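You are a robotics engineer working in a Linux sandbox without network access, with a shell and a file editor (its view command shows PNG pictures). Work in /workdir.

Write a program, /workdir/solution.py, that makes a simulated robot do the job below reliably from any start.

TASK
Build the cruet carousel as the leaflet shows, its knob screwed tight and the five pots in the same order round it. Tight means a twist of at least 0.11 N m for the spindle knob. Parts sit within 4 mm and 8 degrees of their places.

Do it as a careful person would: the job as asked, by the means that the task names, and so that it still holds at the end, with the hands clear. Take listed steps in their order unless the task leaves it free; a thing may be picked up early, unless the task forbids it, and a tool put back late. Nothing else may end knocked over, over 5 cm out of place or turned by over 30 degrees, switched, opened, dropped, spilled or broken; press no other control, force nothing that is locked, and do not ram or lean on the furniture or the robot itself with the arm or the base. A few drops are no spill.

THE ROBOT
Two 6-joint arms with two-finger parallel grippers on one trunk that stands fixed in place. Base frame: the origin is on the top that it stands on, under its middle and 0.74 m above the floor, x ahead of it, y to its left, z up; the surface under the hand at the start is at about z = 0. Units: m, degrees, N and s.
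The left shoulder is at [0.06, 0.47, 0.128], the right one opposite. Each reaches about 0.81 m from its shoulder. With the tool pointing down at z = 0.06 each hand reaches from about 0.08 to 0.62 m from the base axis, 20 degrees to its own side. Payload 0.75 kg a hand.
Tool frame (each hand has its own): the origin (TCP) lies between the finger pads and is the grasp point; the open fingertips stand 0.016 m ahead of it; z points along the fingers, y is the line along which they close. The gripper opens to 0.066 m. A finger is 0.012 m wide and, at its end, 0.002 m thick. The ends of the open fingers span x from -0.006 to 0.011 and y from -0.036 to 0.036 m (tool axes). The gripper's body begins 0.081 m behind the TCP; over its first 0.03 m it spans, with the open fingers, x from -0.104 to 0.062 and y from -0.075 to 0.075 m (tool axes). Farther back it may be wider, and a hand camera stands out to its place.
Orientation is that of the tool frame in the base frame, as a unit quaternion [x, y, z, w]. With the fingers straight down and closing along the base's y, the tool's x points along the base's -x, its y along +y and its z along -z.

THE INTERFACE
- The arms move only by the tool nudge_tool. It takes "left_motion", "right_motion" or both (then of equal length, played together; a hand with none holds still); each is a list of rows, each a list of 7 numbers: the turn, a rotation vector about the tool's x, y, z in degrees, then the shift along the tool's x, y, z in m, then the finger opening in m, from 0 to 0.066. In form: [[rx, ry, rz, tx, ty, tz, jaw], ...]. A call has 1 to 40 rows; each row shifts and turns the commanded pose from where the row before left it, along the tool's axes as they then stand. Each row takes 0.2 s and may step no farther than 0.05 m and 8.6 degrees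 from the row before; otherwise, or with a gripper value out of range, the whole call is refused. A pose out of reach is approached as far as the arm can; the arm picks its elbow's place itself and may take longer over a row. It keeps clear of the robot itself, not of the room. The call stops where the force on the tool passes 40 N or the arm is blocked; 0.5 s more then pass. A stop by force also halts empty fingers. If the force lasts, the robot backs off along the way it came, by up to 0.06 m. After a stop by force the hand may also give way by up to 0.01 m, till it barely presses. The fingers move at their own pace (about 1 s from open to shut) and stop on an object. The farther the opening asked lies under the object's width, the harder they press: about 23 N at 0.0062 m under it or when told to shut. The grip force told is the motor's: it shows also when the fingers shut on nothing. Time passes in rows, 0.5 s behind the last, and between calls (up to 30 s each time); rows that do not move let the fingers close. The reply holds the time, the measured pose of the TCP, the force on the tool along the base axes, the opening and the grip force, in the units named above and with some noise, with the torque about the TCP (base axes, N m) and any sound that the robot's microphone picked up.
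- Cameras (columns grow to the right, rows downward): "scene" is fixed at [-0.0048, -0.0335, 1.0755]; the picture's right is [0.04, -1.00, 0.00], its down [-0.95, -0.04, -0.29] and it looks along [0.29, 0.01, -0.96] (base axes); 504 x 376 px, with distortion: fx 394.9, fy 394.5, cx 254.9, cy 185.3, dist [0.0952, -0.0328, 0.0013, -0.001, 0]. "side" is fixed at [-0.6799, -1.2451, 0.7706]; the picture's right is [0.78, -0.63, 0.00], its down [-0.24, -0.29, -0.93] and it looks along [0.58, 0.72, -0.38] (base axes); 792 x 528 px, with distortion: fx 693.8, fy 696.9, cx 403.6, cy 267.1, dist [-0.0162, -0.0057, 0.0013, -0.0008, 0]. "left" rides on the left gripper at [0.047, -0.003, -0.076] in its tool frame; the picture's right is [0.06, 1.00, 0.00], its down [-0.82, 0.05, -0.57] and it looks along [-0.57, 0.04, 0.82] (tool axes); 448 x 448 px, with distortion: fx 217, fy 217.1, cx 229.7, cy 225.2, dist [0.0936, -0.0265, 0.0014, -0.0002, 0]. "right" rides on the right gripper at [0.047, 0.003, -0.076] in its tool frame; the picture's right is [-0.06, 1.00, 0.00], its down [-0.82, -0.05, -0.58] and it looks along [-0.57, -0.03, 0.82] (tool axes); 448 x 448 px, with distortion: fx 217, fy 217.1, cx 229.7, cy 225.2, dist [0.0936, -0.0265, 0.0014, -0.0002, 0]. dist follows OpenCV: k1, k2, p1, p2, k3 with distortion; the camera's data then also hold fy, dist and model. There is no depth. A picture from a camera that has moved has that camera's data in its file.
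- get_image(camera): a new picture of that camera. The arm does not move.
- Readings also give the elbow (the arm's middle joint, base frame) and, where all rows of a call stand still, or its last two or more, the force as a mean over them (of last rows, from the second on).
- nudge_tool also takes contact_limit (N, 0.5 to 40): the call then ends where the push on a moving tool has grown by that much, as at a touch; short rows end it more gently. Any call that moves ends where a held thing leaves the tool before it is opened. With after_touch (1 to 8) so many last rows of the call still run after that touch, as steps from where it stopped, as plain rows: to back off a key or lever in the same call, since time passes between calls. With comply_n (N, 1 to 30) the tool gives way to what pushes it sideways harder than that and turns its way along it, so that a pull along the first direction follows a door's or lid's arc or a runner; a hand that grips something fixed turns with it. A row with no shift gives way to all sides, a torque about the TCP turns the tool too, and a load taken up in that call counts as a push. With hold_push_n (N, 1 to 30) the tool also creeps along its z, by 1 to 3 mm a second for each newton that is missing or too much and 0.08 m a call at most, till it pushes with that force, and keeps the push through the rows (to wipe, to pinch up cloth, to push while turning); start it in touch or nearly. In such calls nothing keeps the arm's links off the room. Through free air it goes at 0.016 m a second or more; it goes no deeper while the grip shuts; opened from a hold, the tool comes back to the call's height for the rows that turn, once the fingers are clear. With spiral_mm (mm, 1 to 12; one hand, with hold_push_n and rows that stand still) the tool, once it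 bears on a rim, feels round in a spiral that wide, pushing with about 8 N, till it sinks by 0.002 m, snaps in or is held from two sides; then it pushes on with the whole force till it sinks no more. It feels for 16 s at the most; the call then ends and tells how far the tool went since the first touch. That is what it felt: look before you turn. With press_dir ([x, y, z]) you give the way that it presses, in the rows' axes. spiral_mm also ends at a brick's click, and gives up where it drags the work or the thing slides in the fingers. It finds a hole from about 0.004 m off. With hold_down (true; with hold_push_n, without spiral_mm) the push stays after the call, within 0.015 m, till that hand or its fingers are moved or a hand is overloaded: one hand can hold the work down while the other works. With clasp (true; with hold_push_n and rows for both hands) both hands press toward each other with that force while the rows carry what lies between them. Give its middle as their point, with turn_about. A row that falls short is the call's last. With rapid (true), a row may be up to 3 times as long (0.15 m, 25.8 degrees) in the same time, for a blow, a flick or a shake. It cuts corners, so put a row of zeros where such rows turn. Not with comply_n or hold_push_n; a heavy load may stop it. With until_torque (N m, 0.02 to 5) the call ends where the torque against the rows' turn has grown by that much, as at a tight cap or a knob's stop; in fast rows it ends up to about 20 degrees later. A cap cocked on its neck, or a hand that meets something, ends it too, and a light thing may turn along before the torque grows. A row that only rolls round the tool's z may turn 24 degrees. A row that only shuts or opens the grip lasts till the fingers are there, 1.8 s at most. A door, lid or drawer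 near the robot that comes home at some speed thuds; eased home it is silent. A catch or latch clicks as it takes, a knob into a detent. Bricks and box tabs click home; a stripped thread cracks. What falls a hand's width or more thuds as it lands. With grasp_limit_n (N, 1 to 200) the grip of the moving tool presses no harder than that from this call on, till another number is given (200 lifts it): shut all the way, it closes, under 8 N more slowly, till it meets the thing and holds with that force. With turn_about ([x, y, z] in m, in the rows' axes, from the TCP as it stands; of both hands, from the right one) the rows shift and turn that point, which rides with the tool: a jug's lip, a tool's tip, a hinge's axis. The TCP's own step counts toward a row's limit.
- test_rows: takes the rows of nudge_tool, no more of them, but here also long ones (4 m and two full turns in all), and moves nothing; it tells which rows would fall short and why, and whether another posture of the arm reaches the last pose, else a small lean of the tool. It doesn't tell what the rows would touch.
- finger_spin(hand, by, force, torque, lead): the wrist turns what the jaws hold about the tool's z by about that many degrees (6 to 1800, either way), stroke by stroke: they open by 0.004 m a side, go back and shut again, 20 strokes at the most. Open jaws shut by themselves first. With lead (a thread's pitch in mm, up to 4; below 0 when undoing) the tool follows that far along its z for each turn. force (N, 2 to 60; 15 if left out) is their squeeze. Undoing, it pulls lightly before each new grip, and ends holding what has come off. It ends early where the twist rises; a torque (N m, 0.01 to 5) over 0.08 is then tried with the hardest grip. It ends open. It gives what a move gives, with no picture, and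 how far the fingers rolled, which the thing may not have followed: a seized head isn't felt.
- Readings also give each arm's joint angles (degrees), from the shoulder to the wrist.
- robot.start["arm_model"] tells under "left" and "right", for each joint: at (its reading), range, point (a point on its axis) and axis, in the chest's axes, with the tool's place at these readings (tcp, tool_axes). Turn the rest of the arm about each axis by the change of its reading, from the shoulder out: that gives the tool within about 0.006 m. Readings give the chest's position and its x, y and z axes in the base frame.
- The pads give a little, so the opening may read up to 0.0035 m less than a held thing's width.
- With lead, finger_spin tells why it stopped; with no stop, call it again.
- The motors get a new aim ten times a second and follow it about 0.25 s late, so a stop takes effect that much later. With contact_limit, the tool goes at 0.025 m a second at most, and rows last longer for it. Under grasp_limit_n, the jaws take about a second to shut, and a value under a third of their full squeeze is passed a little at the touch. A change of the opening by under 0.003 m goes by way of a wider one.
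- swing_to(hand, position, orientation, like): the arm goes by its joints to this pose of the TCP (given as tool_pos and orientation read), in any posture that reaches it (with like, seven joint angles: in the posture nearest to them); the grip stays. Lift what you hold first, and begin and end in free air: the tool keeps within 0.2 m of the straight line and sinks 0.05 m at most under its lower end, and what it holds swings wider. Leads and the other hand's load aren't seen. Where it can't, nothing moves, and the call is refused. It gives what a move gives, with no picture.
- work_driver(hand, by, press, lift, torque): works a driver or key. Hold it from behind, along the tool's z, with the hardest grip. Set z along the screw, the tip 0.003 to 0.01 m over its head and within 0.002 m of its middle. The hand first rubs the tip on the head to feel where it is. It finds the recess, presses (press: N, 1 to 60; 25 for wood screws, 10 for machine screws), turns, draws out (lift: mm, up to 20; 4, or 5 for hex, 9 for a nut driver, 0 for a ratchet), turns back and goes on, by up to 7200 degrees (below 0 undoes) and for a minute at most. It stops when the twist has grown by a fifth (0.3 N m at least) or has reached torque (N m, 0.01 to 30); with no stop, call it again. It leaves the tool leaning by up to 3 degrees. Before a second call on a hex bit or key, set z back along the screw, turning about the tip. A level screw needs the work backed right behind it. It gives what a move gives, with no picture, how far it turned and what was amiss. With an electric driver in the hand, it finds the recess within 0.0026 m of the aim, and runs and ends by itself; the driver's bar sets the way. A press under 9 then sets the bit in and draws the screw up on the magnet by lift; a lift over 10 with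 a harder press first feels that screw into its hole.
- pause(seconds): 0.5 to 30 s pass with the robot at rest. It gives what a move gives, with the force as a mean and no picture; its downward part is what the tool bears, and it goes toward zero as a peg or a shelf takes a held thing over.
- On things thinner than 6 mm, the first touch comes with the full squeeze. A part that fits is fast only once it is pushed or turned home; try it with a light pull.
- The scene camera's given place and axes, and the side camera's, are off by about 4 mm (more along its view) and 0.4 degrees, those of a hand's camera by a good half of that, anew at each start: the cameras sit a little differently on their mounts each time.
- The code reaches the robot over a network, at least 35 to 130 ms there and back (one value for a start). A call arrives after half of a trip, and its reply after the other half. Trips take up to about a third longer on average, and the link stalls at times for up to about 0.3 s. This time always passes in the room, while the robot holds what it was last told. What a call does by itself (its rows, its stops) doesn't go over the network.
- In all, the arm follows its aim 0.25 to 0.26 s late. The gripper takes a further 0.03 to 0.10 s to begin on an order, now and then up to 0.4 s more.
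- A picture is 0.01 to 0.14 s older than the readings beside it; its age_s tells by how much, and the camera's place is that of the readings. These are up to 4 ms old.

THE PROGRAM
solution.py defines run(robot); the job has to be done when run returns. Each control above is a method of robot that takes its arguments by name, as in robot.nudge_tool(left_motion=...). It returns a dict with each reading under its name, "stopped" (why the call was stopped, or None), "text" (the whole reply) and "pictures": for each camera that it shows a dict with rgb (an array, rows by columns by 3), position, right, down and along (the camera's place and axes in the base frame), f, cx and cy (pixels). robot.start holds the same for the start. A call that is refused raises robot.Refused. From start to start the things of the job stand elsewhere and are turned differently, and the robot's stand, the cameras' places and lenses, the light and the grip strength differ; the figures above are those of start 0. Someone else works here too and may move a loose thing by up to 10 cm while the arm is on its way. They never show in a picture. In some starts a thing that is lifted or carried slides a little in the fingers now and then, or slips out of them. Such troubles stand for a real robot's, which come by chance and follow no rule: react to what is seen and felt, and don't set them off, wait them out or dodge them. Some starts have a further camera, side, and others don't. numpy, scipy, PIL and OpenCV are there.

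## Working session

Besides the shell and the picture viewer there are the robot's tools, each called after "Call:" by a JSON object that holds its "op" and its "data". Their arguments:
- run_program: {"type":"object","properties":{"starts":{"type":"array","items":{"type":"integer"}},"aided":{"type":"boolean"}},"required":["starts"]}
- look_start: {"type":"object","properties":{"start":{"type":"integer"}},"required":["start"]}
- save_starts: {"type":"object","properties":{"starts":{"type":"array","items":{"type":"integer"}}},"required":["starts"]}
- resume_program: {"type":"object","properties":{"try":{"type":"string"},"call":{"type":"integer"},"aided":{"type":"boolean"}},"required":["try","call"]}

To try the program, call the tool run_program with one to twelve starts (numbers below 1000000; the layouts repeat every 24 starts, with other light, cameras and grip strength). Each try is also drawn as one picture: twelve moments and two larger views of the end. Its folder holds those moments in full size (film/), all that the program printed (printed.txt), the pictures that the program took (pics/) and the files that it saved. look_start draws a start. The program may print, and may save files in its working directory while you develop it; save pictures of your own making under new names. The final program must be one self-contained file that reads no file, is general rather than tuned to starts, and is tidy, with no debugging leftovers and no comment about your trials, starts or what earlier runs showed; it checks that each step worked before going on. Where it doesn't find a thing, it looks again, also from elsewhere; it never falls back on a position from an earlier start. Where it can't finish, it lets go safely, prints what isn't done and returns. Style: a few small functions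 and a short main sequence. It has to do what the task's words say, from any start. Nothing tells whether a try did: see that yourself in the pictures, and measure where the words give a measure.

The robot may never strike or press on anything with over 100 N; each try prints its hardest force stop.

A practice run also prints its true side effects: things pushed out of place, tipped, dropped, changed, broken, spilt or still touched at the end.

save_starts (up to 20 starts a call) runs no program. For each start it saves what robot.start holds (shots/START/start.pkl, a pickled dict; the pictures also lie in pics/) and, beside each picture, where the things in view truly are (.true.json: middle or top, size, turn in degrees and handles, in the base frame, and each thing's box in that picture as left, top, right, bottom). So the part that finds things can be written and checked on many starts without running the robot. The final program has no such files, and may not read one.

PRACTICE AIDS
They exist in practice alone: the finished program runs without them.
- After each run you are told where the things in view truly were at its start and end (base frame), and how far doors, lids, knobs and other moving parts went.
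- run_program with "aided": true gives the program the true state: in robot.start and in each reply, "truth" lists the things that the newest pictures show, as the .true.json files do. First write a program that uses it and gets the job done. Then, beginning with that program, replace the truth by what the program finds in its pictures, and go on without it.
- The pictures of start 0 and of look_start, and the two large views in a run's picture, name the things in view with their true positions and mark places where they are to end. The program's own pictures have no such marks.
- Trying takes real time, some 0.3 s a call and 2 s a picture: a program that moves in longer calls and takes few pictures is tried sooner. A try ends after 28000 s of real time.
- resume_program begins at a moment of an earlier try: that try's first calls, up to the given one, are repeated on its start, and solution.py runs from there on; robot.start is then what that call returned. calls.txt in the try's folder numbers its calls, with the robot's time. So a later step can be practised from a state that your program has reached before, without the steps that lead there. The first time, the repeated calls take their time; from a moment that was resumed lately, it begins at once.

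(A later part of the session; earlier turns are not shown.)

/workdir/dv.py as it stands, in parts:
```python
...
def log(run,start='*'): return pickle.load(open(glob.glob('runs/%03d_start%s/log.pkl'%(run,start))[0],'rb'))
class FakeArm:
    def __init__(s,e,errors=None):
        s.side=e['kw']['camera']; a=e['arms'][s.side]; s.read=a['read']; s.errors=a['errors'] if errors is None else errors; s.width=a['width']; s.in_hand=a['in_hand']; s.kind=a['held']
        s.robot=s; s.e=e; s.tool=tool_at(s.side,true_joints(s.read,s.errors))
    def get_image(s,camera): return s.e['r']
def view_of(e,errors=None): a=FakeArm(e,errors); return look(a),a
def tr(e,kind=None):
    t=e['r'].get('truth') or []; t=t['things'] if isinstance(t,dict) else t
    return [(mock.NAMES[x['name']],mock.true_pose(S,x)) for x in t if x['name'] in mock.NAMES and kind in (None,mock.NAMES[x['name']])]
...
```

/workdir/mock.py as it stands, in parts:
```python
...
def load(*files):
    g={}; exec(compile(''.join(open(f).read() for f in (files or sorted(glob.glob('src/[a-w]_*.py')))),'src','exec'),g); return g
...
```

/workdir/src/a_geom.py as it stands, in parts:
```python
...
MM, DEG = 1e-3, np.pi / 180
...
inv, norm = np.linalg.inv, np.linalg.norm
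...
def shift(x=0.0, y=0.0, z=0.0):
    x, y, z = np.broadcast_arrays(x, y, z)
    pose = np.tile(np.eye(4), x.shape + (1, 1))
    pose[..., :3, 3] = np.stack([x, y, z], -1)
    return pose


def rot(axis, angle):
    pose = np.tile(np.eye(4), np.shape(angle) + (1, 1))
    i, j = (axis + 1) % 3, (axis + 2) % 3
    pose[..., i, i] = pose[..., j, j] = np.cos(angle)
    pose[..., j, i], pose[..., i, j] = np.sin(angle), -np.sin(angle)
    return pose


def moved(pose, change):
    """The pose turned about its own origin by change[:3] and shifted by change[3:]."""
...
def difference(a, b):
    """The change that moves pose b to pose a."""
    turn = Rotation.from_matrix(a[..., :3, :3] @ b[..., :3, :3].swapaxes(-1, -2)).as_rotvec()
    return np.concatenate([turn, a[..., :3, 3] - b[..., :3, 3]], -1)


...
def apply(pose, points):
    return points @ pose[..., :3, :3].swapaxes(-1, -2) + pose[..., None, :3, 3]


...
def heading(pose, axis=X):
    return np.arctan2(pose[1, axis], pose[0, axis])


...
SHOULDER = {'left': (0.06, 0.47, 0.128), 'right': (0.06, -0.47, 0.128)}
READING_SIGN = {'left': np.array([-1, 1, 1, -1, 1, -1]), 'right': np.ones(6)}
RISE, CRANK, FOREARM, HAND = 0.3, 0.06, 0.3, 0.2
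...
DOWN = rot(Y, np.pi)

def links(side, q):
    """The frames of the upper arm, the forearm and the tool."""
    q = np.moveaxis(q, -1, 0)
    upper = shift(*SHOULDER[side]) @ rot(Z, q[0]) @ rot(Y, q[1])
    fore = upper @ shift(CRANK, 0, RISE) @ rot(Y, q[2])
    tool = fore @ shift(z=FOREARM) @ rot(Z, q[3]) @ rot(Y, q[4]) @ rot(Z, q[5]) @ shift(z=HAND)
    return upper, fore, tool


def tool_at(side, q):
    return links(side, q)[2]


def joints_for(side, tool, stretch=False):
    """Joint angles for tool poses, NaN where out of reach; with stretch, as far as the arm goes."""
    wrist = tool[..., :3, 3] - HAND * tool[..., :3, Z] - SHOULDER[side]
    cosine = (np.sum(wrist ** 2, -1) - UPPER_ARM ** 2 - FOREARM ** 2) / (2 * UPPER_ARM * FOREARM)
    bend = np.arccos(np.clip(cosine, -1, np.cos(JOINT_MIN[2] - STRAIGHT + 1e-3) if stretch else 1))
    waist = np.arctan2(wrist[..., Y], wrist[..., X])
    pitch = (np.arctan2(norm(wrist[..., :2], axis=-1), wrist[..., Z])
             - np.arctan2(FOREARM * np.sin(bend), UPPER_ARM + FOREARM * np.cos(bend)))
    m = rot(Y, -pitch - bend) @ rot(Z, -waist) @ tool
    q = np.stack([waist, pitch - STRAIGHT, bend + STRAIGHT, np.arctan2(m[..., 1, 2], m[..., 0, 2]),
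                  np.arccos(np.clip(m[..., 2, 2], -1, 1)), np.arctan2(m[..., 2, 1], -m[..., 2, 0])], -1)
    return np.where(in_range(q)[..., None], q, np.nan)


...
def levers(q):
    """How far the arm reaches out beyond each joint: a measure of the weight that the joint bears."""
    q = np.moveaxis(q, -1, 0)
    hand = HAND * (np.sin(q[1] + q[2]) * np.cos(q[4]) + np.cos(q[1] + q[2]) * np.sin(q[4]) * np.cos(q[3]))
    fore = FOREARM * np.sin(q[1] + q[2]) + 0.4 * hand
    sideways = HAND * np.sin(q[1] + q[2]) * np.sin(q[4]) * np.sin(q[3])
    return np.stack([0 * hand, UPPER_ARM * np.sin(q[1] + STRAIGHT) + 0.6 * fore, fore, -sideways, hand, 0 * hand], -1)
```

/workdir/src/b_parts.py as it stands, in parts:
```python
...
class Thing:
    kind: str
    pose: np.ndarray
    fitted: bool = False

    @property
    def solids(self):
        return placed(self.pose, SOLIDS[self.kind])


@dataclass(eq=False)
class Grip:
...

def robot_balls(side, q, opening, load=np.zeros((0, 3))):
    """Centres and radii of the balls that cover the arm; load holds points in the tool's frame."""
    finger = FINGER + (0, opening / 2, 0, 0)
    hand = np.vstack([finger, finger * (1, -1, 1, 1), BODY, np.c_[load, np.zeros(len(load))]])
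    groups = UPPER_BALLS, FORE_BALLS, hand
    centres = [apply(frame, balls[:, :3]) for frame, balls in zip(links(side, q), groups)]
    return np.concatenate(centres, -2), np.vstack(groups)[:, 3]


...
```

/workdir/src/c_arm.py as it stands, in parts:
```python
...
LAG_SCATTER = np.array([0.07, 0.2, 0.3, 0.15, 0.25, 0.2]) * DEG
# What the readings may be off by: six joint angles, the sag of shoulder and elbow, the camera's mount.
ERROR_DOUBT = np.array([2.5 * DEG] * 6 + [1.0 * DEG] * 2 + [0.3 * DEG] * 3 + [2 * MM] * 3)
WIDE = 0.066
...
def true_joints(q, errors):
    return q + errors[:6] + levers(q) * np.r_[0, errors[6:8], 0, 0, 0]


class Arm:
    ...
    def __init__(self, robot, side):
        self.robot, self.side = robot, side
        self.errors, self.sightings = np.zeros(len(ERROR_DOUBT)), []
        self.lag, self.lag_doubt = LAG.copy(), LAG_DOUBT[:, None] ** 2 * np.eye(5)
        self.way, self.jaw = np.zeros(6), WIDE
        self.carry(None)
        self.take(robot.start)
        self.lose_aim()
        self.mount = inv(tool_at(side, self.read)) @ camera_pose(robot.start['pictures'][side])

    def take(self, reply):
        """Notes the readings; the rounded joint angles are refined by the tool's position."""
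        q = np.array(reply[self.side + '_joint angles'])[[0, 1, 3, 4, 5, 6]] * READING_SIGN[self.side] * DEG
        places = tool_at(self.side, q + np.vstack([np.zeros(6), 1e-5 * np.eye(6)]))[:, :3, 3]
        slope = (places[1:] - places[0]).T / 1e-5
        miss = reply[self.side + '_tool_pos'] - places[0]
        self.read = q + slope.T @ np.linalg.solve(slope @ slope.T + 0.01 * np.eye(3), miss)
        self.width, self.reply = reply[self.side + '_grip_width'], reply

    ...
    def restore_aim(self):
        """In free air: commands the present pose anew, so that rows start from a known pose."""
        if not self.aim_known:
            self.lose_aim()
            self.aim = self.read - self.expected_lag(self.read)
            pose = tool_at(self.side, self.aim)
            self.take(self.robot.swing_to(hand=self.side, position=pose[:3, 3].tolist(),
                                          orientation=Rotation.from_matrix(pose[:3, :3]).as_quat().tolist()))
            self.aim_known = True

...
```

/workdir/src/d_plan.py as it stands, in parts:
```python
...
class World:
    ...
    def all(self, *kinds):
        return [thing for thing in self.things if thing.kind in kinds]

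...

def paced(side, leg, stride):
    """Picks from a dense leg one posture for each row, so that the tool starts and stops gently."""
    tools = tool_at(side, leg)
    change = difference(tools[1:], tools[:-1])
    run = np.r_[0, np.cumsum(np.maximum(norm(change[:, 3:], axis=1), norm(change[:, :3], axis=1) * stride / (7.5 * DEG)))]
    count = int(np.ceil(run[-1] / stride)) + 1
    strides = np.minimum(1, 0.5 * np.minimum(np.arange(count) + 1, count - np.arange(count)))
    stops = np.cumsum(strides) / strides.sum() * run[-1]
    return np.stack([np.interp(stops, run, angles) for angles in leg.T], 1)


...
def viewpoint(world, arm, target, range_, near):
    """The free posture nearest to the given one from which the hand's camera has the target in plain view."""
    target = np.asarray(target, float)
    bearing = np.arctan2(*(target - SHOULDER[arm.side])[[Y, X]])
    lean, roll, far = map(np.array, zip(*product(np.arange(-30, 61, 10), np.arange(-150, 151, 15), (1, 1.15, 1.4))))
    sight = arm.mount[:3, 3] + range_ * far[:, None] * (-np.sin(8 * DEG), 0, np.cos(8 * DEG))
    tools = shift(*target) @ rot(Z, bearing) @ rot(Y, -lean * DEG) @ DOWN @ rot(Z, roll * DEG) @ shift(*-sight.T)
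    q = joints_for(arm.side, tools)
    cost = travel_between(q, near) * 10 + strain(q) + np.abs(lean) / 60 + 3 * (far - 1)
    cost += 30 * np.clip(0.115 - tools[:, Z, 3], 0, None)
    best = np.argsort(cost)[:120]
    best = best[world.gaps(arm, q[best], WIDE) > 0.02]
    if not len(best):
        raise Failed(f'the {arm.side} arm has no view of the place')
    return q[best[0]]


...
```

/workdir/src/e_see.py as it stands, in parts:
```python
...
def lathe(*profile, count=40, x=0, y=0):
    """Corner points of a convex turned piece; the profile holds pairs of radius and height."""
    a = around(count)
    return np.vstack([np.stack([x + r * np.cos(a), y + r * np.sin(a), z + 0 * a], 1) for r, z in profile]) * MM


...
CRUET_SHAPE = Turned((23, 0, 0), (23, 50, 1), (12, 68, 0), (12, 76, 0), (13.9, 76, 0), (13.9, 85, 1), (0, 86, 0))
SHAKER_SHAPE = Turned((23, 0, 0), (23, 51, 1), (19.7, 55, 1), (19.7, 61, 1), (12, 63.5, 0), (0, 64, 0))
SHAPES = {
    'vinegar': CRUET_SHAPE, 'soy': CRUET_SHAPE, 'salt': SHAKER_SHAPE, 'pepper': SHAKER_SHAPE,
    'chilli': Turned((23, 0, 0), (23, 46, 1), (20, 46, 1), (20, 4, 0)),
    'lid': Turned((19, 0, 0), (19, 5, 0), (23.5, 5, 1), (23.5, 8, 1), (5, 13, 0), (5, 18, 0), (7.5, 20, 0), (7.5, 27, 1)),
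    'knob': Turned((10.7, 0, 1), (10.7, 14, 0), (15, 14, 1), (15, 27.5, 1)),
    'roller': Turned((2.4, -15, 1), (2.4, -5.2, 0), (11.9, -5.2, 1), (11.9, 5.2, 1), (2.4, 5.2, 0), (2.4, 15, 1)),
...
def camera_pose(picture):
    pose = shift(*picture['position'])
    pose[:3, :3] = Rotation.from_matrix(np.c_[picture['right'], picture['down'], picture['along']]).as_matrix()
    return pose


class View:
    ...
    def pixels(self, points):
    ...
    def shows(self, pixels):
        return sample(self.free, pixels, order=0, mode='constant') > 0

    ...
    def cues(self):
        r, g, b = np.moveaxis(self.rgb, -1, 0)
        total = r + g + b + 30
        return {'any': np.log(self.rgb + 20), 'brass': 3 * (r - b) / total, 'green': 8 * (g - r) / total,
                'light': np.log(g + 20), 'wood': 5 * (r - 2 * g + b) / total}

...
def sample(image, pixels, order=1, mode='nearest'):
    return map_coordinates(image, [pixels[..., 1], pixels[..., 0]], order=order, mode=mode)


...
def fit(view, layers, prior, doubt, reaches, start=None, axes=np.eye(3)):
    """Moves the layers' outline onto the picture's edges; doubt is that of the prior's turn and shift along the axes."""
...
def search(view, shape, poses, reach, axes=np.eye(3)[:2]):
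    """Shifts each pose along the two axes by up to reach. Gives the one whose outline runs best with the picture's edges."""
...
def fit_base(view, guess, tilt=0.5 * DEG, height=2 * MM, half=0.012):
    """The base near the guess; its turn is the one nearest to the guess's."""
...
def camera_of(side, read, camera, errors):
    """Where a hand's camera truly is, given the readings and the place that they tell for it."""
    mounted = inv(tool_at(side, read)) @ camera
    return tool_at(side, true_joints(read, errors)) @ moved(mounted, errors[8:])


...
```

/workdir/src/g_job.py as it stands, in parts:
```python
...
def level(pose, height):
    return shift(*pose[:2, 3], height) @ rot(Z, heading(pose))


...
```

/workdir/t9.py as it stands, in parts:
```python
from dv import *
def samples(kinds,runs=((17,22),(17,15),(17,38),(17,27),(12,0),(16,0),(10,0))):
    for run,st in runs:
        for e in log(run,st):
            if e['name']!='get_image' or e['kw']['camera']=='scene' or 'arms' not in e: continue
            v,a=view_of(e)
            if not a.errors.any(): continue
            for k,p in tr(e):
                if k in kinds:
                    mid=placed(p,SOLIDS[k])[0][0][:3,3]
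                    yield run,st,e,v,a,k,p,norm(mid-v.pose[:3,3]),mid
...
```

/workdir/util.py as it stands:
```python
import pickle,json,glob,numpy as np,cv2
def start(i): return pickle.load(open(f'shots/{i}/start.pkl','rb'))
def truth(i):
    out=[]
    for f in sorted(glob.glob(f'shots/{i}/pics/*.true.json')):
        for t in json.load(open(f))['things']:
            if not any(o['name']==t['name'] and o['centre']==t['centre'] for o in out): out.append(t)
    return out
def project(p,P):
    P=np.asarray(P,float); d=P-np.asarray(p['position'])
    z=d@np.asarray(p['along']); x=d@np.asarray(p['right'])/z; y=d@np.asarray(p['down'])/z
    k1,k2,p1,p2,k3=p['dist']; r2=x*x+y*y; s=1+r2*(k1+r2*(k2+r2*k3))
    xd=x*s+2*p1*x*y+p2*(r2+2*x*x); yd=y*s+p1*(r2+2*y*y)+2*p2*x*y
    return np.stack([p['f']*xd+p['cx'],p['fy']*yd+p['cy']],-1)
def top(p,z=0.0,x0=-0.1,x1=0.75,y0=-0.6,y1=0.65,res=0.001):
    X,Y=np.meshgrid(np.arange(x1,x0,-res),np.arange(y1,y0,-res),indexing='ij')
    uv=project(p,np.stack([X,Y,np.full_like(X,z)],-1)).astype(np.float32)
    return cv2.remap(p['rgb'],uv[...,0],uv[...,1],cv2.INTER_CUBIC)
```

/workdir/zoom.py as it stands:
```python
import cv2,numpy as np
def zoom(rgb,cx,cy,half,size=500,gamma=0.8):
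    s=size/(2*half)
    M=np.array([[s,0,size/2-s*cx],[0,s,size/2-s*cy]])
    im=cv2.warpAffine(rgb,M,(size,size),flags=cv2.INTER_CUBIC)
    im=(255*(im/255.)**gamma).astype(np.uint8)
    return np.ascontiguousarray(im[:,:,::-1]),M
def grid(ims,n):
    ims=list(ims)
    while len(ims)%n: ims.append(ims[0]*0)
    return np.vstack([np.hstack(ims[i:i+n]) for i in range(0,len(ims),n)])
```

```bash
cd /workdir && cat > t10.py <<'E'
from t9 import *
obs={}
for run,st,e,v,a,k,p,r,mid in samples(SHAPES,((17,22),(17,15),(17,38),(17,27))):
    if not e.get('tag') or not v.shows(v.pixels(mid+lathe((35,0),count=8))).all() or r>0.45: continue
    if k=='pepper' and st==22: continue
    sc,q=search(v,SHAPES[k],p[None],0.02)
    if sc<0.4: continue
    f=fit(v,[SHAPES[k]],q,[1*DEG,1*DEG,1*DEG,0.02,0.02,5*MM],(3,2,1.5))
    top=np.array([0,0,{'roller':0,'lid':9,'knob':27,'chilli':46,'salt':55,'pepper':55}.get(k,65)*MM])
    obs.setdefault((st,a.side),[]).append(dict(n=e['n'],read=a.read,way=e['arms'][a.side]['way'],cam=camera_pose(v.picture),errors=a.errors,k=k,rel=apply(inv(v.pose)@f.pose,top[None])[0],true=apply(p,top[None])[0]))
for st in (22,15,38,27):
    for e in log(17,st)[:24]:
        if e['name']=='get_image' and e['kw']['camera']!='scene':
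            side=e['kw']['camera']; v,a=view_of(e,obs[st,side][-1]['errors']); p=tr(e,'base')[0][1]
            f=fit_base(v,p,2*DEG,5*MM,0.02)
            for pt in lathe((80,25),count=3):
                w=apply(f.pose,pt[None])[0]
                obs[st,side].append(dict(n=e['n'],read=a.read,way=e['arms'][side]['way'],cam=camera_pose(v.picture),errors=a.errors,k='base',rel=apply(inv(v.pose),w[None])[0],true=apply(level(f.pose,0)@np.eye(4),pt[None])[0]+(p-level(f.pose,0))[:3,3],yaw=heading(f.pose),pt=pt,centre=p[:3,3]))
pickle.dump(obs,open('obs.pkl','wb'))
E
python t10.py; cat > t11.py <<'E'
from dv import *
obs=pickle.load(open('obs.pkl','rb'))
def cam(side,o,x,mode):
    q=true_joints(o['read'],x[:14]); ex=x[15:]
    if 'w' in mode: q=q+ex[:6]*o['way']
    if 'g' in mode: q=q+ex[6:12]*levers(o['read'])
    if 's' in mode: q=q+ex[12:18]*np.sign(levers(o['read']))
    if 'k' in mode: q=q+ex[18:24]*(o['read']-np.array([0,0,1.5,0,1.2,0]))
    return tool_at(side,q)@moved(inv(tool_at(side,o['read']))@o['cam'],x[8:14])
for (st,side),O in obs.items():
    b=[o for o in O if o['k']=='base']; y0=b[0]['yaw']
    def res(x,mode):
        out=[]
        for o in O:
            c=cam(side,o,x,mode); t=o['true']
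            if o['k']=='base':
                y=y0+x[14]+np.round((o['yaw']-y0)/(60*DEG))*60*DEG; t=o['centre']+rot(Z,y)[:3,:3]@o['pt']
            l=apply(inv(c),t[None])[0]; d=l-o['rel']; n=l/norm(l); along=d@n
            out.append((d-along*n*(0.6 if o['k']=='base' else 0.9))/MM)
        return np.array(out)
    x0=np.r_[O[0]['errors'],0,np.zeros(24)]
    line='%d %s n=%d  as is %.2f'%(st,side,len(O),np.sqrt((res(x0,'')**2).sum(1).mean()))
    for mode in ('','w','g','s','k'):
        D=np.r_[ERROR_DOUBT,1,[0.5*DEG]*6,[5*DEG]*6,[0.5*DEG]*6,[0.02]*6]
        s=least_squares(lambda x:np.r_[res(x,mode).ravel(),x/D],x0,x_scale=0.01,loss='soft_l1',f_scale=2)
        line+=' | %s %.2f'%(mode,np.sqrt((res(s.x,mode)**2).sum(1).mean()))
        if mode=='': l2=str(s.x[:11]/DEG)+str(s.x[11:14]/MM)
        else: k='wgsk'.index(mode); l2+='\n    '+mode+str(s.x[15+6*k:21+6*k]/DEG)
    print(line);print('  ',l2)
E
python t11.py
```

```text
22 left n=35  as is 3.03 |  2.40 | w 2.16 | g 2.33 | s 2.46 | k 1.73
   [-0.94 -1.1   0.97  0.96 -1.66  0.12  1.17 -1.26  0.41 -0.53 -0.  ][-2.15  1.33  1.04]
    w[ 0.05 -0.07 -0.1  -0.05 -0.09  0.11]
    g[-0.    1.86 -7.75  1.32  2.59  0.  ]
    s[-0.   -0.03  0.02  0.04 -0.09  0.  ]
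    k[ 0.38  1.17  0.47 -0.09 -0.46 -0.  ]
22 right n=17  as is 2.91 |  2.28 | w 1.87 | g 2.20 | s 2.13 | k 2.00
   [ 0.26  0.6  -0.89 -2.22  2.33 -0.85 -0.38 -0.13 -0.4   0.37  0.01][ 0.54 -1.74 -0.32]
    w[-0.04 -0.09 -0.16 -0.04  0.24 -0.04]
    g[ 0.   -1.78  2.64  0.01 -4.54  0.  ]
    s[-0.    0.03 -0.05  0.   -0.25  0.  ]
    k[-0.7  -0.27  0.23  0.16  0.64 -0.02]
15 left n=47  as is 1.98 |  1.22 | w 1.09 | g 1.18 | s 1.19 | k 1.20
   [ 0.2  -0.7   0.27 -0.77 -0.96  0.28  0.5   1.1  -0.1   0.41  0.04][ 1.74 -1.23 -5.13]
    w[-0.06 -0.04 -0.05 -0.   -0.07  0.09]
    g[-0.    1.18  0.91  1.07  2.51  0.  ]
    s[-0.    0.17  0.01 -0.05  0.07  0.  ]
    k[ 0.03  0.28  0.12 -0.64 -0.65  0.08]
15 right n=16  as is 1.52 |  0.69 | w 0.61 | g 0.63 | s 0.64 | k 0.59
   [-0.59 -0.12 -0.37  2.46 -0.67 -2.05  0.82 -0.11  0.18 -0.2  -0.01][-1.68 -1.41  0.88]
    w[-0.01 -0.07 -0.07 -0.07  0.08 -0.03]
    g[ 0.    1.66  0.33  0.94 -1.81  0.  ]
    s[ 0.    0.01 -0.03  0.04 -0.15  0.  ]
    k[ 0.02  0.27 -0.14 -0.2   0.36 -0.02]
38 left n=58  as is 5.62 |  4.69 | w 4.43 | g 4.65 | s 4.68 | k 3.09
   [ 0.05 -0.79  0.52 -2.83 -3.18  1.45  0.11  2.2  -0.17  0.34  0.07][-1.28 -2.55  1.  ]
    w[ 0.18 -0.03 -0.04  0.    0.03 -0.34]
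    g[0.   0.31 6.15 0.06 0.03 0.  ]
    s[-0.   -0.14  0.02  0.    0.04  0.  ]
    k[ 1.43  0.35 -0.    0.28  0.95  0.2 ]
38 right n=17  as is 0.62 |  0.46 | w 0.44 | g 0.45 | s 0.44 | k 0.44
   [ 0.12 -0.46 -0.22 -0.47  0.5   0.95  0.17  0.01 -0.11  0.07 -0.01][ 2.22  1.15 -0.53]
    w[-0.01 -0.02 -0.03  0.03 -0.   -0.01]
    g[ 0.    0.85 -0.22 -0.11 -0.27  0.  ]
    s[-0.   -0.02 -0.01 -0.01 -0.02  0.  ]
    k[-0.13  0.14 -0.01  0.02 -0.09  0.03]
27 left n=47  as is 1.54 |  1.15 | w 1.09 | g 1.14 | s 1.13 | k 1.13
   [ 0.35  0.37 -0.41 -1.16  0.4  -0.57 -0.04 -0.23  0.   -0.03 -0.03][-0.59  1.42 -1.43]
    w[ 0.01 -0.06 -0.06  0.   -0.   -0.05]
    g[-0.   -0.15 -0.15  0.16 -0.44  0.  ]
    s[ 0.    0.3  -0.02 -0.02  0.    0.  ]
    k[ 0.05  0.02 -0.05 -0.3  -0.18 -0.05]
27 right n=17  as is 1.77 |  1.37 | w 1.32 | g 1.34 | s 1.34 | k 1.30
   [ 0.44  0.5   0.3  -1.79 -0.33 -3.37 -0.23  0.07 -0.11 -0.06  0.  ][-3.05 -2.92 -0.69]
    w[-0.    0.09 -0.03 -0.02 -0.04 -0.  ]
    g[ 0.   -0.97  0.01  1.52  2.04  0.  ]
    s[ 0.    0.02  0.01  0.05 -0.01  0.  ]
    k[-0.32 -0.49 -0.15 -0.29 -0.27  0.  ]
```

```bash
cd /workdir && cat > t12.py <<'E'
from dv import *
obs=pickle.load(open('obs.pkl','rb'))
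MODES={'e':(12,1*DEG),'2':(12,1*DEG),'m':(3,1*DEG),'p':(3,5*MM),'l':(4,3*MM),'w':(6,0.3*DEG),'a':(5,1*DEG)}
def cam(side,o,x,mode):
    q=true_joints(o['read'],x[:14]); ex=x[15:]; P={}
    for m in mode: P[m],ex=ex[:MODES[m][0]],ex[MODES[m][0]:]
    r=o['read']
    if 'w' in P: q=q+P['w']*o['way']
    if 'e' in P: q=q+P['e'][:6]*np.sin(r)+P['e'][6:]*np.cos(r)
    if '2' in P: q=q+P['2'][:6]*np.sin(2*r)+P['2'][6:]*np.cos(2*r)
    l=P.get('l',np.zeros(4)); a=P.get('a',np.zeros(5))
    T=moved(shift(*SHOULDER[side]),np.r_[P.get('m',np.zeros(3)),P.get('p',np.zeros(3))])@rot(Z,q[0])@rot(X,a[0])@rot(Y,q[1])@shift(CRANK,l[3],RISE+l[0])@rot(X,a[1])@rot(Z,a[4])@rot(Y,q[2])@shift(z=FOREARM+l[1])@rot(X,a[2])@rot(Z,q[3])@rot(Y,q[4])@rot(X,a[3])@rot(Z,q[5])@shift(z=HAND+l[2])
    return T@moved(inv(tool_at(side,o['read']))@o['cam'],x[8:14])
for (st,side) in ((38,'left'),(22,'left'),(22,'right')):
    O=obs[st,side]
    b=[o for o in O if o['k']=='base']; y0=b[0]['yaw']
    def res(x,mode,world=False):
        out=[]; C={}
        for o in O:
            if o['n'] not in C: C[o['n']]=cam(side,o,x,mode)
            c=C[o['n']]; t=o['true']
            if o['k']=='base':
                y=y0+x[14]+np.round((o['yaw']-y0)/(60*DEG))*60*DEG; t=o['centre']+rot(Z,y)[:3,:3]@o['pt']
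            l=apply(inv(c),t[None])[0]; d=l-o['rel']; n=l/norm(l); along=d@n
            r=(d-along*n*(0.6 if o['k']=='base' else 0.9))/MM
            out.append(c[:3,:3]@r if world else r)
        return np.array(out)
    for mode in ('','e','2','m','p','l','a','ew'):
        D=np.r_[ERROR_DOUBT,1,[MODES[m][1] for m in mode for _ in range(MODES[m][0])]]
        x0=np.r_[O[0]['errors'],np.zeros(len(D)-14)]
        s=least_squares(lambda x:np.r_[res(x,mode).ravel(),x/D],x0,x_scale=0.01,loss='soft_l1',f_scale=2)
        print(st,side,mode,'%.2f'%np.sqrt((res(s.x,mode)**2).sum(1).mean()),s.x[15:]/(MM if mode in 'pl' else DEG))
        if mode=='' and st==38:
            r=res(s.x,mode,True)
            for n in sorted({o['n'] for o in O}):
                i=[j for j,o in enumerate(O) if o['n']==n]; print('   ',n,len(i),np.round(O[i[0]]['read']/DEG),O[i[0]]['way'].astype(int),r[i].mean(0))
E
python t12.py
```

```text
38 left  4.69 []
    17 3 [-61.  21.  64.   0.  85.   0.] [-1  1 -1  1 -1 -1] [ 0.46 -0.07  0.55]
    19 3 [-63.  36.  49.   2.  98. 118.] [-1  1 -1  1  1  1] [-0.34 -0.78 -0.35]
    21 3 [-62.  29.  66.   2.  79.  14.] [ 1 -1  1  1 -1 -1] [-0.2   0.6   0.18]
    23 3 [ -60.   34.   53.    2.   96. -119.] [ 1  1 -1  1  1 -1] [-1.96 -0.17 -0.34]
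    27 1 [-12. -53. 104. -32. 124. 121.] [-1 -1  1 -1  1  1] [-0.7   0.24 -0.31]
    29 3 [ -8. -57. 118.   2. 112. 119.] [ 1 -1  1  1 -1 -1] [ 0.01  2.45 -0.21]
    31 3 [-54.  -9.  91.   3. 112. 103.] [-1 -1  1  1 -1 -1] [-2.35 -2.1   0.86]
    33 3 [-69.  -0.  80.   2. 104. 104.] [-1  1 -1 -1 -1  1] [-4.37 -3.32 -0.08]
    35 4 [-50.  -2.  83.   2.  93. 104.] [ 1 -1  1  1 -1  1] [-1.56 -1.    0.73]
    37 4 [ -5. -14.  94.   2. 103. 118.] [ 1 -1  1  1  1  1] [-0.41  5.08 -1.63]
    39 3 [ -2. -17. 102.   2.  78. 119.] [ 1 -1  1 -1 -1  1] [ 1.98  7.49 -0.41]
    41 1 [-36. -11. 104.   2.  61. 119.] [-1  1  1  1 -1 -1] [-2.24 -1.76  0.72]
    43 1 [-29.   1. 100.   3.  43. 118.] [ 1  1 -1  1 -1 -1] [ 1.78  3.41 -2.48]
    45 1 [ -2.  -3.  95.   2.  62. 118.] [ 1 -1 -1 -1  1  1] [ 2.04  5.8  -0.91]
    47 1 [-84.   0. 110.   2.  74. 131.] [-1  1  1 -1  1  1] [-4.93 -6.87  0.72]
    49 1 [-85.   4. 110.   4.  50. 130.] [-1  1  1  1 -1 -1] [-4.88 -6.88  2.13]
    51 2 [-80.  -3. 112.   2.  85. 115.] [ 1 -1  1 -1  1 -1] [-5.21 -6.    0.95]
    55 3 [-53.  -6. 114.   1.  86. 115.] [-1  1 -1  1 -1  1] [-1.69 -2.36  1.12]
    57 2 [-36.  -6. 116.   2.  83. 115.] [ 1 -1  1  1 -1  1] [ 0.07 -0.31  1.08]
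    59 1 [-58.   5. 106.   3.  63. 130.] [-1  1 -1  1 -1  1] [-2.04 -4.58  1.44]
    61 3 [-49.   2. 108.   3.  63. 130.] [ 1 -1  1  1  1 -1] [-1.25 -2.56  1.64]
    63 3 [-18.  -2. 108.   2.  78. 115.] [ 1 -1 -1 -1  1 -1] [-0.54  2.34 -0.39]
    65 3 [ -2.  10.  99.   3.  65. 130.] [ 1  1 -1  1 -1  1] [-1.04  6.65 -1.47]
    67 3 [-17.  12.  96.   4.  56. 130.] [-1  1 -1  1 -1 -1] [-0.4   3.57 -0.22]
38 left e 2.98 [ 1.61  0.21  2.46  0.25 -0.44 -0.19  0.3  -2.21  0.35 -0.22 -0.57 -0.34]
38 left 2 2.96 [ 0.36  0.04  0.2   0.03 -0.11 -0.86  0.8  -1.08 -0.92  0.19  0.1   0.22]
38 left m 2.83 [2.05 4.01 0.05]
38 left p 1.36 [-11.75   3.01  -1.18]
38 left l 4.50 [-0.08 -4.94  1.84 -7.48]
38 left a 4.34 [-1.36 -1.01 -2.15  0.59 -1.11]
38 left ew 2.88 [ 1.98  0.25  2.43 -0.06 -0.24  0.03 -0.22 -2.17  0.21 -0.19 -0.52 -0.28  0.02 -0.07 -0.06  0.13  0.02 -0.17]
22 left  2.40 []
22 left e 1.64 [ 0.54  1.29  0.07 -0.07  1.67 -0.03  0.04  0.32 -0.51  0.11  0.5  -0.01]
22 left 2 1.64 [ 0.1   0.92 -0.3  -0.1   0.26 -0.21  0.24  0.12 -0.02  0.1  -0.77 -0.02]
22 left m 1.33 [ 0.57  1.54 -0.09]
22 left p 0.79 [-6.88 -1.09  2.05]
22 left l 2.33 [0.34 1.4  0.87 3.64]
22 left a 2.20 [ 0.55  0.33  0.83 -1.3   0.6 ]
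22 left ew 1.43 [ 0.47  1.55 -0.54  0.08  0.63  0.03  0.15  0.39 -0.6   0.12  0.08 -0.07  0.03 -0.07 -0.12 -0.09 -0.1  -0.05]
22 right  2.28 []
22 right e 1.30 [-0.9   0.04  2.62  0.16 -0.79 -0.02  0.43  0.22 -0.23 -0.28 -0.85 -0.05]
22 right 2 0.89 [-0.15  0.48 -0.18  0.16 -0.59 -0.44  0.72 -0.11 -1.09 -0.29  1.18 -0.06]
22 right m 1.45 [ 0.58 -2.12  0.04]
22 right p 0.40 [ 8.6 -1.2  0. ]
22 right l 2.29 [ 2.03  1.02  0.19 -1.88]
22 right a 2.15 [-0.38 -0.5  -0.45 -1.57  0.35]
22 right ew 1.11 [-0.88 -0.34  2.74  0.22 -0.24 -0.05  0.39  0.35 -0.32 -0.29 -0.67 -0.09 -0.01 -0.05 -0.18 -0.04  0.08  0.  ]
```

```bash
cd /workdir && cat > t13.py <<'E'
from dv import *
from util import start
for i in (0,22,15,3,100,101,102):
    s=start(i); out=[]
    for side in SHOULDER:
        q=np.array(s[side+'_joint angles'])[[0,1,3,4,5,6]]*READING_SIGN[side]*DEG
        out+=[(tool_at(side,q)[:3,3]-s[side+'_tool_pos'])/MM]
    print(i,*out,s['chest position'],s['chest axes'],s['left_joint angles'][2])
print(start(22)['arm_model']['left']); print(start(0)['arm_model']['left'])
E
python t13.py; sed -i "s/for (st,side) in ((38,'left'),(22,'left'),(22,'right')):/for (st,side) in obs:/; s/for mode in ('','e','2','m','p','l','a','ew'):/for mode in ('p','pm','pw','pl','pa'):/" t12.py; python t12.py
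```

```text
0 [ 0.15 -0.2  -0.07] [-0.02  0.39 -0.09] [0.0, -0.0002, 0.1278] [[1.0, 0.0, 0.0], [0.0, 1.0, 0.0], [0.0, 0.0, 1.0]] 0.0
22 [ 0.09 -0.63 -0.35] [ 0.39 -0.08 -0.35] [-0.0, -0.0002, 0.1278] [[1.0, 0.0, 0.0], [0.0, 1.0, 0.0], [0.0, 0.0, 1.0]] 0.0
15 [ 0.33 -0.13  0.15] [ 0.63  0.36 -0.09] [0.0, 0.0, 0.1281] [[1.0, 0.0, 0.0], [0.0, 1.0, 0.0], [0.0, 0.0, 1.0]] 0.0
3 [ 0.36 -0.08 -0.55] [ 0.43  0.19 -0.49] [0.0001, 0.0003, 0.128] [[1.0, 0.0, 0.0], [0.0, 1.0, 0.0], [0.0, 0.0, 1.0]] 0.0
100 [ 0.8   0.08 -0.2 ] [ 0.01  0.33 -0.67] [0.0, 0.0, 0.1282] [[1.0, 0.0, 0.0], [0.0, 1.0, 0.0], [0.0, 0.0, 1.0]] 0.0
101 [ 0.3  -0.69 -0.23] [-0.24  0.13 -0.58] [0.0, -0.0002, 0.1281] [[1.0, 0.0004, 0.0], [-0.0004, 1.0, 0.0], [0.0, 0.0, 1.0]] 0.0
102 [ 0.46 -0.54 -0.67] [ 0.14 -0.01 -0.26] [-0.0, -0.0, 0.128] [[1.0, 0.0004, 0.0], [-0.0004, 1.0, 0.0], [0.0, 0.0, 1.0]] 0.0
{'at': [36.56, -9.78, 0.0, 87.48, -0.03, 102.79, 36.55], 'range': [[-175.0, 175.0], [-104.0, 70.0], [0.0, 0.0], [2.0, 178.0], [-175.0, 175.0], [-105.0, 126.0], [-175.0, 175.0]], 'point': [[0.06, 0.47, -0.048], [0.06, 0.47, 0.0], [0.06, 0.47, 0.0], [0.0662, 0.4654, 0.3058], [0.2231, 0.349, 0.3484], [0.3016, 0.2908, 0.3697], [0.3009, 0.2914, 0.265]], 'axis': [[0.0, 0.0, -1.0], [0.5957, 0.8032, 0.0], [0.0, 0.0, 0.0], [0.5957, 0.8032, 0.0], [-0.7848, 0.582, -0.213], [0.5956, 0.8033, 0.0005], [0.0065, -0.0055, 1.0]], 'slides': [False, False, False, False, False, False, False], 'tcp': [0.3004, 0.2919, 0.17], 'tool_axes': [[-1.0, -0.0007, 0.0057], [-0.0007, 1.0, 0.0055], [-0.0057, 0.0055, -1.0]]}
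{'at': [14.89, -17.05, 0.0, 98.6, -0.04, 98.86, 14.87], 'range': [[-175.0, 175.0], [-104.0, 70.0], [0.0, 0.0], [2.0, 178.0], [-175.0, 175.0], [-105.0, 126.0], [-175.0, 175.0]], 'point': [[0.06, 0.47, -0.048], [0.06, 0.47, 0.0], [0.06, 0.47, 0.0], [0.03, 0.478, 0.3043], [0.2212, 0.4271, 0.3337], [0.3168, 0.4017, 0.3484], [0.3161, 0.402, 0.2437]], 'axis': [[0.0, 0.0, -1.0], [0.257, 0.9664, 0.0], [0.0, 0.0, 0.0], [0.257, 0.9664, 0.0], [-0.9559, 0.2542, -0.147], [0.2569, 0.9664, 0.0007], [0.0067, -0.0025, 1.0]], 'slides': [False, False, False, False, False, False, False], 'tcp': [0.3155, 0.4022, 0.1487], 'tool_axes': [[-1.0, -0.0006, 0.0059], [-0.0006, 1.0, 0.0025], [-0.0059, 0.0025, -1.0]]}
22 left p 0.79 [-6.88 -1.09  2.05]
22 left pm 0.74 [-0.35 -0.02  0.17 -0.2   0.11 -0.06]
22 left pw 0.73 [-0.4  -0.05  0.1   0.    0.   -0.01 -0.03 -0.05 -0.08]
22 left pl 0.75 [-6.92 -1.27  1.65 -0.48  1.61 -1.87  0.57]
22 left pa 0.76 [-0.4  -0.06  0.11 -0.09 -0.03 -0.22  0.1   0.22]
22 right p 0.40 [ 8.6 -1.2  0. ]
22 right pm 0.37 [ 0.45 -0.09  0.04  0.15 -0.41  0.07]
22 right pw 0.36 [ 0.47 -0.06  0.03 -0.02 -0.06 -0.05 -0.    0.03 -0.01]
22 right pl 0.36 [ 8.75 -1.25  0.05 -0.01 -0.93 -0.17  0.96]
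22 right pa 0.37 [ 0.49 -0.07  0.   -0.27  0.08 -0.03 -0.06  0.1 ]
15 left p 1.09 [-1.22 -0.74 -0.91]
15 left pm 1.06 [-0.08 -0.05 -0.04  0.3  -0.01  0.04]
15 left pw 0.94 [-0.09 -0.04  0.02 -0.05 -0.03 -0.05 -0.01 -0.07  0.08]
15 left pl 1.07 [-1.17 -0.56 -1.45  0.16  0.75 -4.13 -0.41]
15 left pa 1.06 [-0.08 -0.04 -0.03  0.14 -0.12 -0.09 -0.28 -0.13]
15 right p 0.60 [-2.92 -0.35 -0.49]
15 right pm 0.59 [-0.16 -0.03 -0.05  0.19  0.01 -0.09]
15 right pw 0.58 [-0.1  -0.   -0.02 -0.01 -0.05 -0.05 -0.05  0.06 -0.03]
15 right pl 0.56 [-2.37  0.17 -0.42  0.25 -1.41  1.11  0.18]
15 right pa 0.58 [-0.15 -0.03 -0.04  0.14 -0.09 -0.18  0.01 -0.34]
38 left p 1.36 [-11.75   3.01  -1.18]
38 left pm 1.33 [-0.63  0.13  0.    0.52  0.53  0.1 ]
38 left pw 1.32 [-0.68  0.16 -0.05  0.01  0.04  0.04  0.01 -0.02 -0.08]
38 left pl 1.32 [-11.6    3.33  -2.48   1.18  -0.33   0.06  -1.52]
38 left pa 1.34 [-0.67  0.17 -0.06  0.01 -0.16 -0.11  0.09 -0.04]
38 right p 0.45 [-0.09  0.18  1.17]
38 right pm 0.44 [ 0.   -0.01  0.05  0.22  0.11  0.01]
38 right pw 0.42 [ 0.01  0.02  0.08 -0.01 -0.02 -0.03  0.02 -0.01 -0.  ]
38 right pl 0.42 [-0.06  0.6   1.27 -0.25 -0.64 -0.19 -0.66]
38 right pa 0.42 [-0.04  0.01  0.05  0.15 -0.17 -0.07  0.07  0.1 ]
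27 left p 1.13 [-0.27  0.02  1.23]
27 left pm 1.12 [-0.    0.01  0.06 -0.13  0.05  0.05]
27 left pw 1.07 [-0.01 -0.    0.09  0.01 -0.06 -0.06 -0.   -0.02 -0.04]
27 left pl 1.11 [-0.18 -0.07  1.92 -0.73  0.44 -0.88 -0.58]
27 left pa 1.11 [-0.   -0.01  0.06 -0.07  0.15  0.09  0.27  0.33]
27 right p 1.37 [1.85 0.67 0.22]
27 right pm 1.35 [ 0.12  0.06  0.03 -0.46  0.16  0.07]
27 right pw 1.30 [ 0.11  0.02  0.03 -0.01  0.09 -0.03 -0.   -0.03  0.  ]
27 right pl 1.28 [ 0.62  1.27  0.   -1.01  0.24 -0.29 -2.55]
27 right pa 1.31 [-0.05  0.07 -0.02 -0.18 -0.34 -0.16 -0.06  0.21]
```

```bash
cd /workdir && cat > t14.py <<'E'
exec(open('t12.py').read().split('for (st,side) in')[0])
for (st,side),O in obs.items():
    b=[o for o in O if o['k']=='base']; y0=b[0]['yaw']
    def res(x,O):
        out=[]; C={}
        for o in O:
            if o['n'] not in C: C[o['n']]=cam(side,o,x,'p')
            c=C[o['n']]; t=o['true']
            if o['k']=='base':
                y=y0+x[14]+np.round((o['yaw']-y0)/(60*DEG))*60*DEG; t=o['centre']+rot(Z,y)[:3,:3]@o['pt']
            l=apply(inv(c),t[None])[0]; d=l-o['rel']; n=l/norm(l); along=d@n
            out.append((d-along*n*(0.6 if o['k']=='base' else 0.9))/MM*(2 if o['k']=='base' else 1))
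        return np.array(out)
    D=np.r_[ERROR_DOUBT,1,8*MM,3*MM,2*MM]; x0=np.r_[O[0]['errors'],np.zeros(4)]
    full,part=[least_squares(lambda x:np.r_[res(x,o).ravel(),x/D],x0,x_scale=0.01,loss='soft_l1',f_scale=2).x for o in (O,b)]
    def tool(x,r): return shift(*x[15:18])@tool_at(side,true_joints(r,x[:14]))
    dz=[];tilt=[]
    for k,p in tr([e for e in log(17,st) if e['name']=='get_image'][0]):
        if k in SHAPES and (p[1,3]>0)==(side=='left'):
            q=joints_for(side,shift(*p[:2,3],0.02)@rot(Z,np.arctan2(*(p[:3,3]-SHOULDER[side])[[1,0]]))@DOWN,True)
            if not np.isnan(q).any(): d=difference(tool(part,q),tool(full,q)); dz.append(d[5]/MM); tilt.append(norm(d[:2])/DEG)
    print(st,side,np.array(dz).round(1),'tilt %.2f'%max(tilt),'mount',(part-full)[11:14]/MM)
E
python t14.py
```

```text
22 left [ 1.7  3.  -0.2  0.8  0.9  0.6  1.9  1.8  1.2  2.4] tilt 0.11 mount [ 0.37 -0.23  2.1 ]
22 right [-0.4 -0.9 -0.9] tilt 0.24 mount [-0.22 -0.32 -0.27]
15 left [1.4 1.9 1.  1.3 2.4 1.2 1.3 2.  0.9 1.8 3.2] tilt 0.30 mount [0.73 0.46 3.77]
15 right [-0.6 -0.3] tilt 0.09 mount [ 0.09 -0.26 -0.47]
38 left [ 0.2  0.1 -0.1  0.2  0.2  0.3 -0.2  0.3 -0.   0.1 -0.1] tilt 0.22 mount [0.47 0.06 0.38]
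38 right [0. 0.] tilt 0.05 mount [ 0.01 -0.03  0.21]
27 left [-1.5  0.2  0.7 -0.4  0.7 -0.7  0.2  1.1  0.8 -0.1  0.6] tilt 0.24 mount [-0.19 -0.04  0.91]
27 right [0.6 0.6] tilt 0.05 mount [0.08 0.52 0.65]
```

```bash
cd /workdir && python - <<'E'
import re
s=open('src/a_geom.py').read()
s=s.replace("def links(side, q):","def links(shoulder, q):").replace("upper = shift(*SHOULDER[side]) @","upper = shift(*shoulder) @")
s=s.replace("def tool_at(side, q):\n    return links(side, q)[2]","def tool_at(shoulder, q):\n    return links(shoulder, q)[2]")
s=s.replace("def joints_for(side, tool,","def joints_for(shoulder, tool,").replace("- SHOULDER[side]\n","- shoulder\n")
open('src/a_geom.py','w').write(s)
s=open('src/b_parts.py').read()
s=s.replace("def robot_balls(side, q,","def robot_balls(shoulder, q,").replace("links(side, q)","links(shoulder, q)")
open('src/b_parts.py','w').write(s)
s=open('src/c_arm.py').read()
s=s.replace("the camera's mount.\nERROR_DOUBT = np.array([2.5 * DEG] * 6 + [1.0 * DEG] * 2 + [0.3 * DEG] * 3 + [2 * MM] * 3)",
 "the camera's mount, the shoulder's place.\nERROR_DOUBT = np.r_[np.array([2.5] * 6 + [1.0] * 2 + [0.3] * 3) * DEG, np.array([2, 2, 2, 8, 3, 1.5]) * MM]")
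s=s.replace("inv(tool_at(side, self.read)) @ camera_pose","inv(tool_at(SHOULDER[side], self.read)) @ camera_pose")
s=s.replace("places = tool_at(self.side,","places = tool_at(SHOULDER[self.side],").replace("pose = tool_at(self.side, self.aim)\n","pose = tool_at(SHOULDER[self.side], self.aim)\n")
s=re.sub(r"(tool_at|joints_for)\(self\.side",r"\1(self.shoulder",s)
s=s.replace('''    @property
    def q(self):''','''    @property
    def shoulder(self):
        return SHOULDER[self.side] + self.errors[14:]

    @property
    def q(self):''')
open('src/c_arm.py','w').write(s)
for f in ('src/d_plan.py','src/g_job.py','src/y_aided.py','m4.py'):
    s=open(f).read()
    s=re.sub(r"(tool_at|joints_for|robot_balls|paced)\(((rough\.)?arm)\.side",r"\1(\2.shoulder",s)
    s=s.replace("def paced(side, leg","def paced(shoulder, leg").replace("tools = tool_at(side, leg)","tools = tool_at(shoulder, leg)").replace("SHOULDER[arm.side]","arm.shoulder")
    open(f,'w').write(s)
s=open('src/e_see.py').read()
s=s.replace('''    mounted = inv(tool_at(side, read)) @ camera
    return tool_at(side, true_joints(read, errors)) @ moved(mounted, errors[8:])''','''    mounted = inv(tool_at(SHOULDER[side], read)) @ camera
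    return tool_at(SHOULDER[side] + errors[14:], true_joints(read, errors)) @ moved(mounted, errors[8:14])''')
open('src/e_see.py','w').write(s)
s=open('dv.py').read()
s=s.replace("s.robot=s; s.e=e; s.tool=tool_at(s.side,true_joints(s.read,s.errors))","s.errors=np.r_[s.errors,0,0,0][:17]; s.shoulder=SHOULDER[s.side]+s.errors[14:]\n        s.robot=s; s.e=e; s.q=true_joints(s.read,s.errors); s.tool=tool_at(s.shoulder,s.q)")
open('dv.py','w').write(s)
E
grep -n "\.side" src/[cdg]*.py | grep -v "f'" | cut -c1-150
cat > t15.py <<'E'
exec(open('t12.py').read().split('for (st,side) in')[0].replace("tool_at(side,o['read'])","tool_at(SHOULDER[side],o['read'])"))
out={}
for (st,side),O in obs.items():
    b=[o for o in O if o['k']=='base']; y0=b[0]['yaw']
    def res(x,O):
        out=[]; C={}
        for o in O:
            if o['n'] not in C: C[o['n']]=cam(side,o,x,'p')
            c=C[o['n']]; t=o['true']
            if o['k']=='base':
                y=y0+x[14]+np.round((o['yaw']-y0)/(60*DEG))*60*DEG; t=o['centre']+rot(Z,y)[:3,:3]@o['pt']
            l=apply(inv(c),t[None])[0]; d=l-o['rel']; n=l/norm(l); along=d@n
            out.append((d-along*n*(0.6 if o['k']=='base' else 0.9))/MM*(2 if o['k']=='base' else 1))
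        return np.array(out)
    D=np.r_[ERROR_DOUBT[:14],1,8*MM,3*MM,2*MM]; x0=np.r_[O[0]['errors'],np.zeros(4)]
    full=least_squares(lambda x:np.r_[res(x,O).ravel(),x/D],x0,x_scale=0.01,loss='soft_l1',f_scale=2).x
    out[st,side]=np.r_[full[:14],full[15:]]
pickle.dump(out,open('full.pkl','wb'))
E
python t15.py
python - <<'E'
s=open('/workdir/t9.py').read()
s=s.replace("v,a=view_of(e)\n","v,a=view_of(e,FULL.get((st,e['kw']['camera'])) if run==17 else None)\n").replace("def samples","FULL=pickle.load(open('full.pkl','rb'))\ndef samples")
open('/workdir/t9.py','w').write(s)
E
cat > t16.py <<'E'
# mean edge profile across each rim, radial offset in mm
from t9 import *
import collections
acc=collections.defaultdict(list); dz=collections.defaultdict(list)
for run,st,e,v,a,k,p,r,mid in samples(SHAPES,((17,22),(17,15),(17,38),(17,27),(12,0))):
    if r>0.26 or a.kind or not v.shows(v.pixels(mid+lathe((30,0),count=8))).all() or p[2,3]>0.02 or (k=='pepper' and st==22): continue
    sh=SHAPES[k]
    sc,q=search(v,sh,p[None],0.006)
    if sc<0.35: continue
    f=fit(v,[sh],q,[.5*DEG,.5*DEG,3*DEG,0.02,0.02,10*MM],(3,2,1.5))
    key={'soy':'cruet','vinegar':'cruet','salt':'shaker','pepper':'shaker'}.get(k,k)
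    dz[key].append(np.r_[(f.pose-p)[:3,3]/MM,sc])
for k,d in dz.items(): d=np.array(d); print(k,len(d),np.median(d,0),d.std(0))
E
python t16.py
```

```text
src/c_arm.py:31:        self.robot, self.side = robot, side
src/c_arm.py:42:        q = np.array(reply[self.side + '_joint angles'])[[0, 1, 3, 4, 5, 6]] * READING_SIGN[self.side] * DEG
src/c_arm.py:43:        places = tool_at(SHOULDER[self.side], q + np.vstack([np.zeros(6), 1e-5 * np.eye(6)]))[:, :3, 3]
src/c_arm.py:45:        miss = reply[self.side + '_tool_pos'] - places[0]
src/c_arm.py:47:        self.width, self.reply = reply[self.side + '_grip_width'], reply
src/c_arm.py:51:        return SHOULDER[self.side] + self.errors[14:]
src/c_arm.py:74:            pose = tool_at(SHOULDER[self.side], self.aim)
src/c_arm.py:75:            self.take(self.robot.swing_to(hand=self.side, position=pose[:3, 3].tolist(),
src/c_arm.py:80:        self.take(self.robot.nudge_tool(**{self.side + '_motion': np.asarray(rows).tolist()}, **options))
src/c_arm.py:114:                raise Failed(f"the {self.side} arm was stopped: {reply['stopped'] or 'out of reach'}")
src/g_job.py:16:    note('sight', arm.side, found.support, found.count, difference(found.pose, base.pose))
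src/g_job.py:29:    way = 1 if arm.side == 'left' else -1
src/g_job.py:39:    raise Failed(f"the {arm.side} hand's camera does not find the base")
src/g_job.py:129:        torques.append(arm.roll(2.5 * DEG, 3 * DEG)[arm.side + '_torque'][Z] - idle)
src/g_job.py:155:        note('stroke', arm.q[5] / DEG, reply[arm.side + '_torque'][Z], arm.width, (arm.tool[:3, 3] - axis) / MM)
src/g_job.py:157:            idle.append(reply[arm.side + '_torque'][Z])
src/g_job.py:184:        note('choice', choice.thing.kind, choice.arm.side, choice.cost, choice.grip.drop, np.arccos(-choice.pick[Z, Z]) / DEG, choice
roller 40 [ 0.08 -0.4  -3.27  0.46] [1.88 1.61 3.83 0.04]
cruet 13 [-0.02 -0.07 -4.05  0.68] [1.62 2.1  1.93 0.09]
shaker 12 [-0.16 -0.05 -2.42  0.74] [1.2  0.97 1.06 0.09]
chilli 9 [-0.28 -1.12 -0.29  0.89] [0.9  2.5  2.3  0.05]
lid 6 [ 0.29 -0.29 -0.94  0.85] [1.16 2.71 0.96 0.02]
knob 7 [ 0.36  0.28 -5.95  0.88] [1.23 2.48 1.6  0.08]
```

```bash
cd /workdir && cat > t17.py <<'E'
from t9 import *
import collections
acc={}
R,H=np.meshgrid(np.arange(0,27,0.25),np.arange(90,-18,-0.25))
for run,st,e,v,a,k,p,r,mid in samples(SHAPES,((17,22),(17,15),(17,38),(17,27),(12,0),(16,0))):
    if r>0.32 or a.kind or not v.shows(v.pixels(mid+lathe((25,0),count=8))).all() or p[2,3]>0.02 or (k=='pepper' and st==22): continue
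    sh=SHAPES[k]
    sc,q=search(v,sh,p[None],0.006)
    if sc<0.35: continue
    f=fit(v,[sh],q,[.2*DEG,.2*DEG,3*DEG,0.02,0.02,0.5*MM],(3,2,1.5))
    key={'soy':'cruet','vinegar':'cruet','salt':'shaker','pepper':'shaker'}.get(k,k)
    g=cv2.GaussianBlur(v.cues['any'],(0,0),0.3); gx,gy=np.gradient(g,axis=1),np.gradient(g,axis=0); mag=np.sqrt((gx**2+gy**2).sum(-1)); mag=mag/(mag+0.08)
    eye=(inv(f.pose)@v.pose)[:3,3]; a0=np.arctan2(eye[1],eye[0])
    m=0
    for d in np.linspace(-100,100,21)*DEG:
        P=np.stack([R*np.cos(a0+d),R*np.sin(a0+d),H],-1)*MM
        m=m+sample(mag,v.pixels(apply(f.pose,P.reshape(-1,3)))).reshape(R.shape)
    acc.setdefault(key,[]).append(m/21)
ims=[]
for k,m in acc.items():
    print(k,len(m)); m=np.mean(m,0); m=(m-m.min())/(m.max()-m.min())
    im=cv2.resize(cv2.applyColorMap((m*255).astype(np.uint8),cv2.COLORMAP_INFERNO),None,fx=2.5,fy=2.5)
    for z in range(-10,90,10): cv2.putText(im,str(z),(0,int((90-z)*10)+4),0,0.4,(255,255,255)); cv2.line(im,(22,int((90-z)*10)),(30,int((90-z)*10)),(255,255,255))
    sh={'cruet':CRUET_SHAPE,'shaker':SHAKER_SHAPE}.get(k) or SHAPES[k]
    cv2.polylines(im,[np.array([(r/MM*10,(90-z/MM)*10) for r,z in sh.profile]).astype(np.int32)],False,(0,255,0),1)
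    cv2.putText(im,k,(60,20),0,0.6,(255,255,255)); ims.append(im)
cv2.imwrite('v/c.png',np.hstack(ims))
E
python t17.py
```

```text
roller 57
shaker 23
cruet 18
chilli 16
lid 11
knob 10
```

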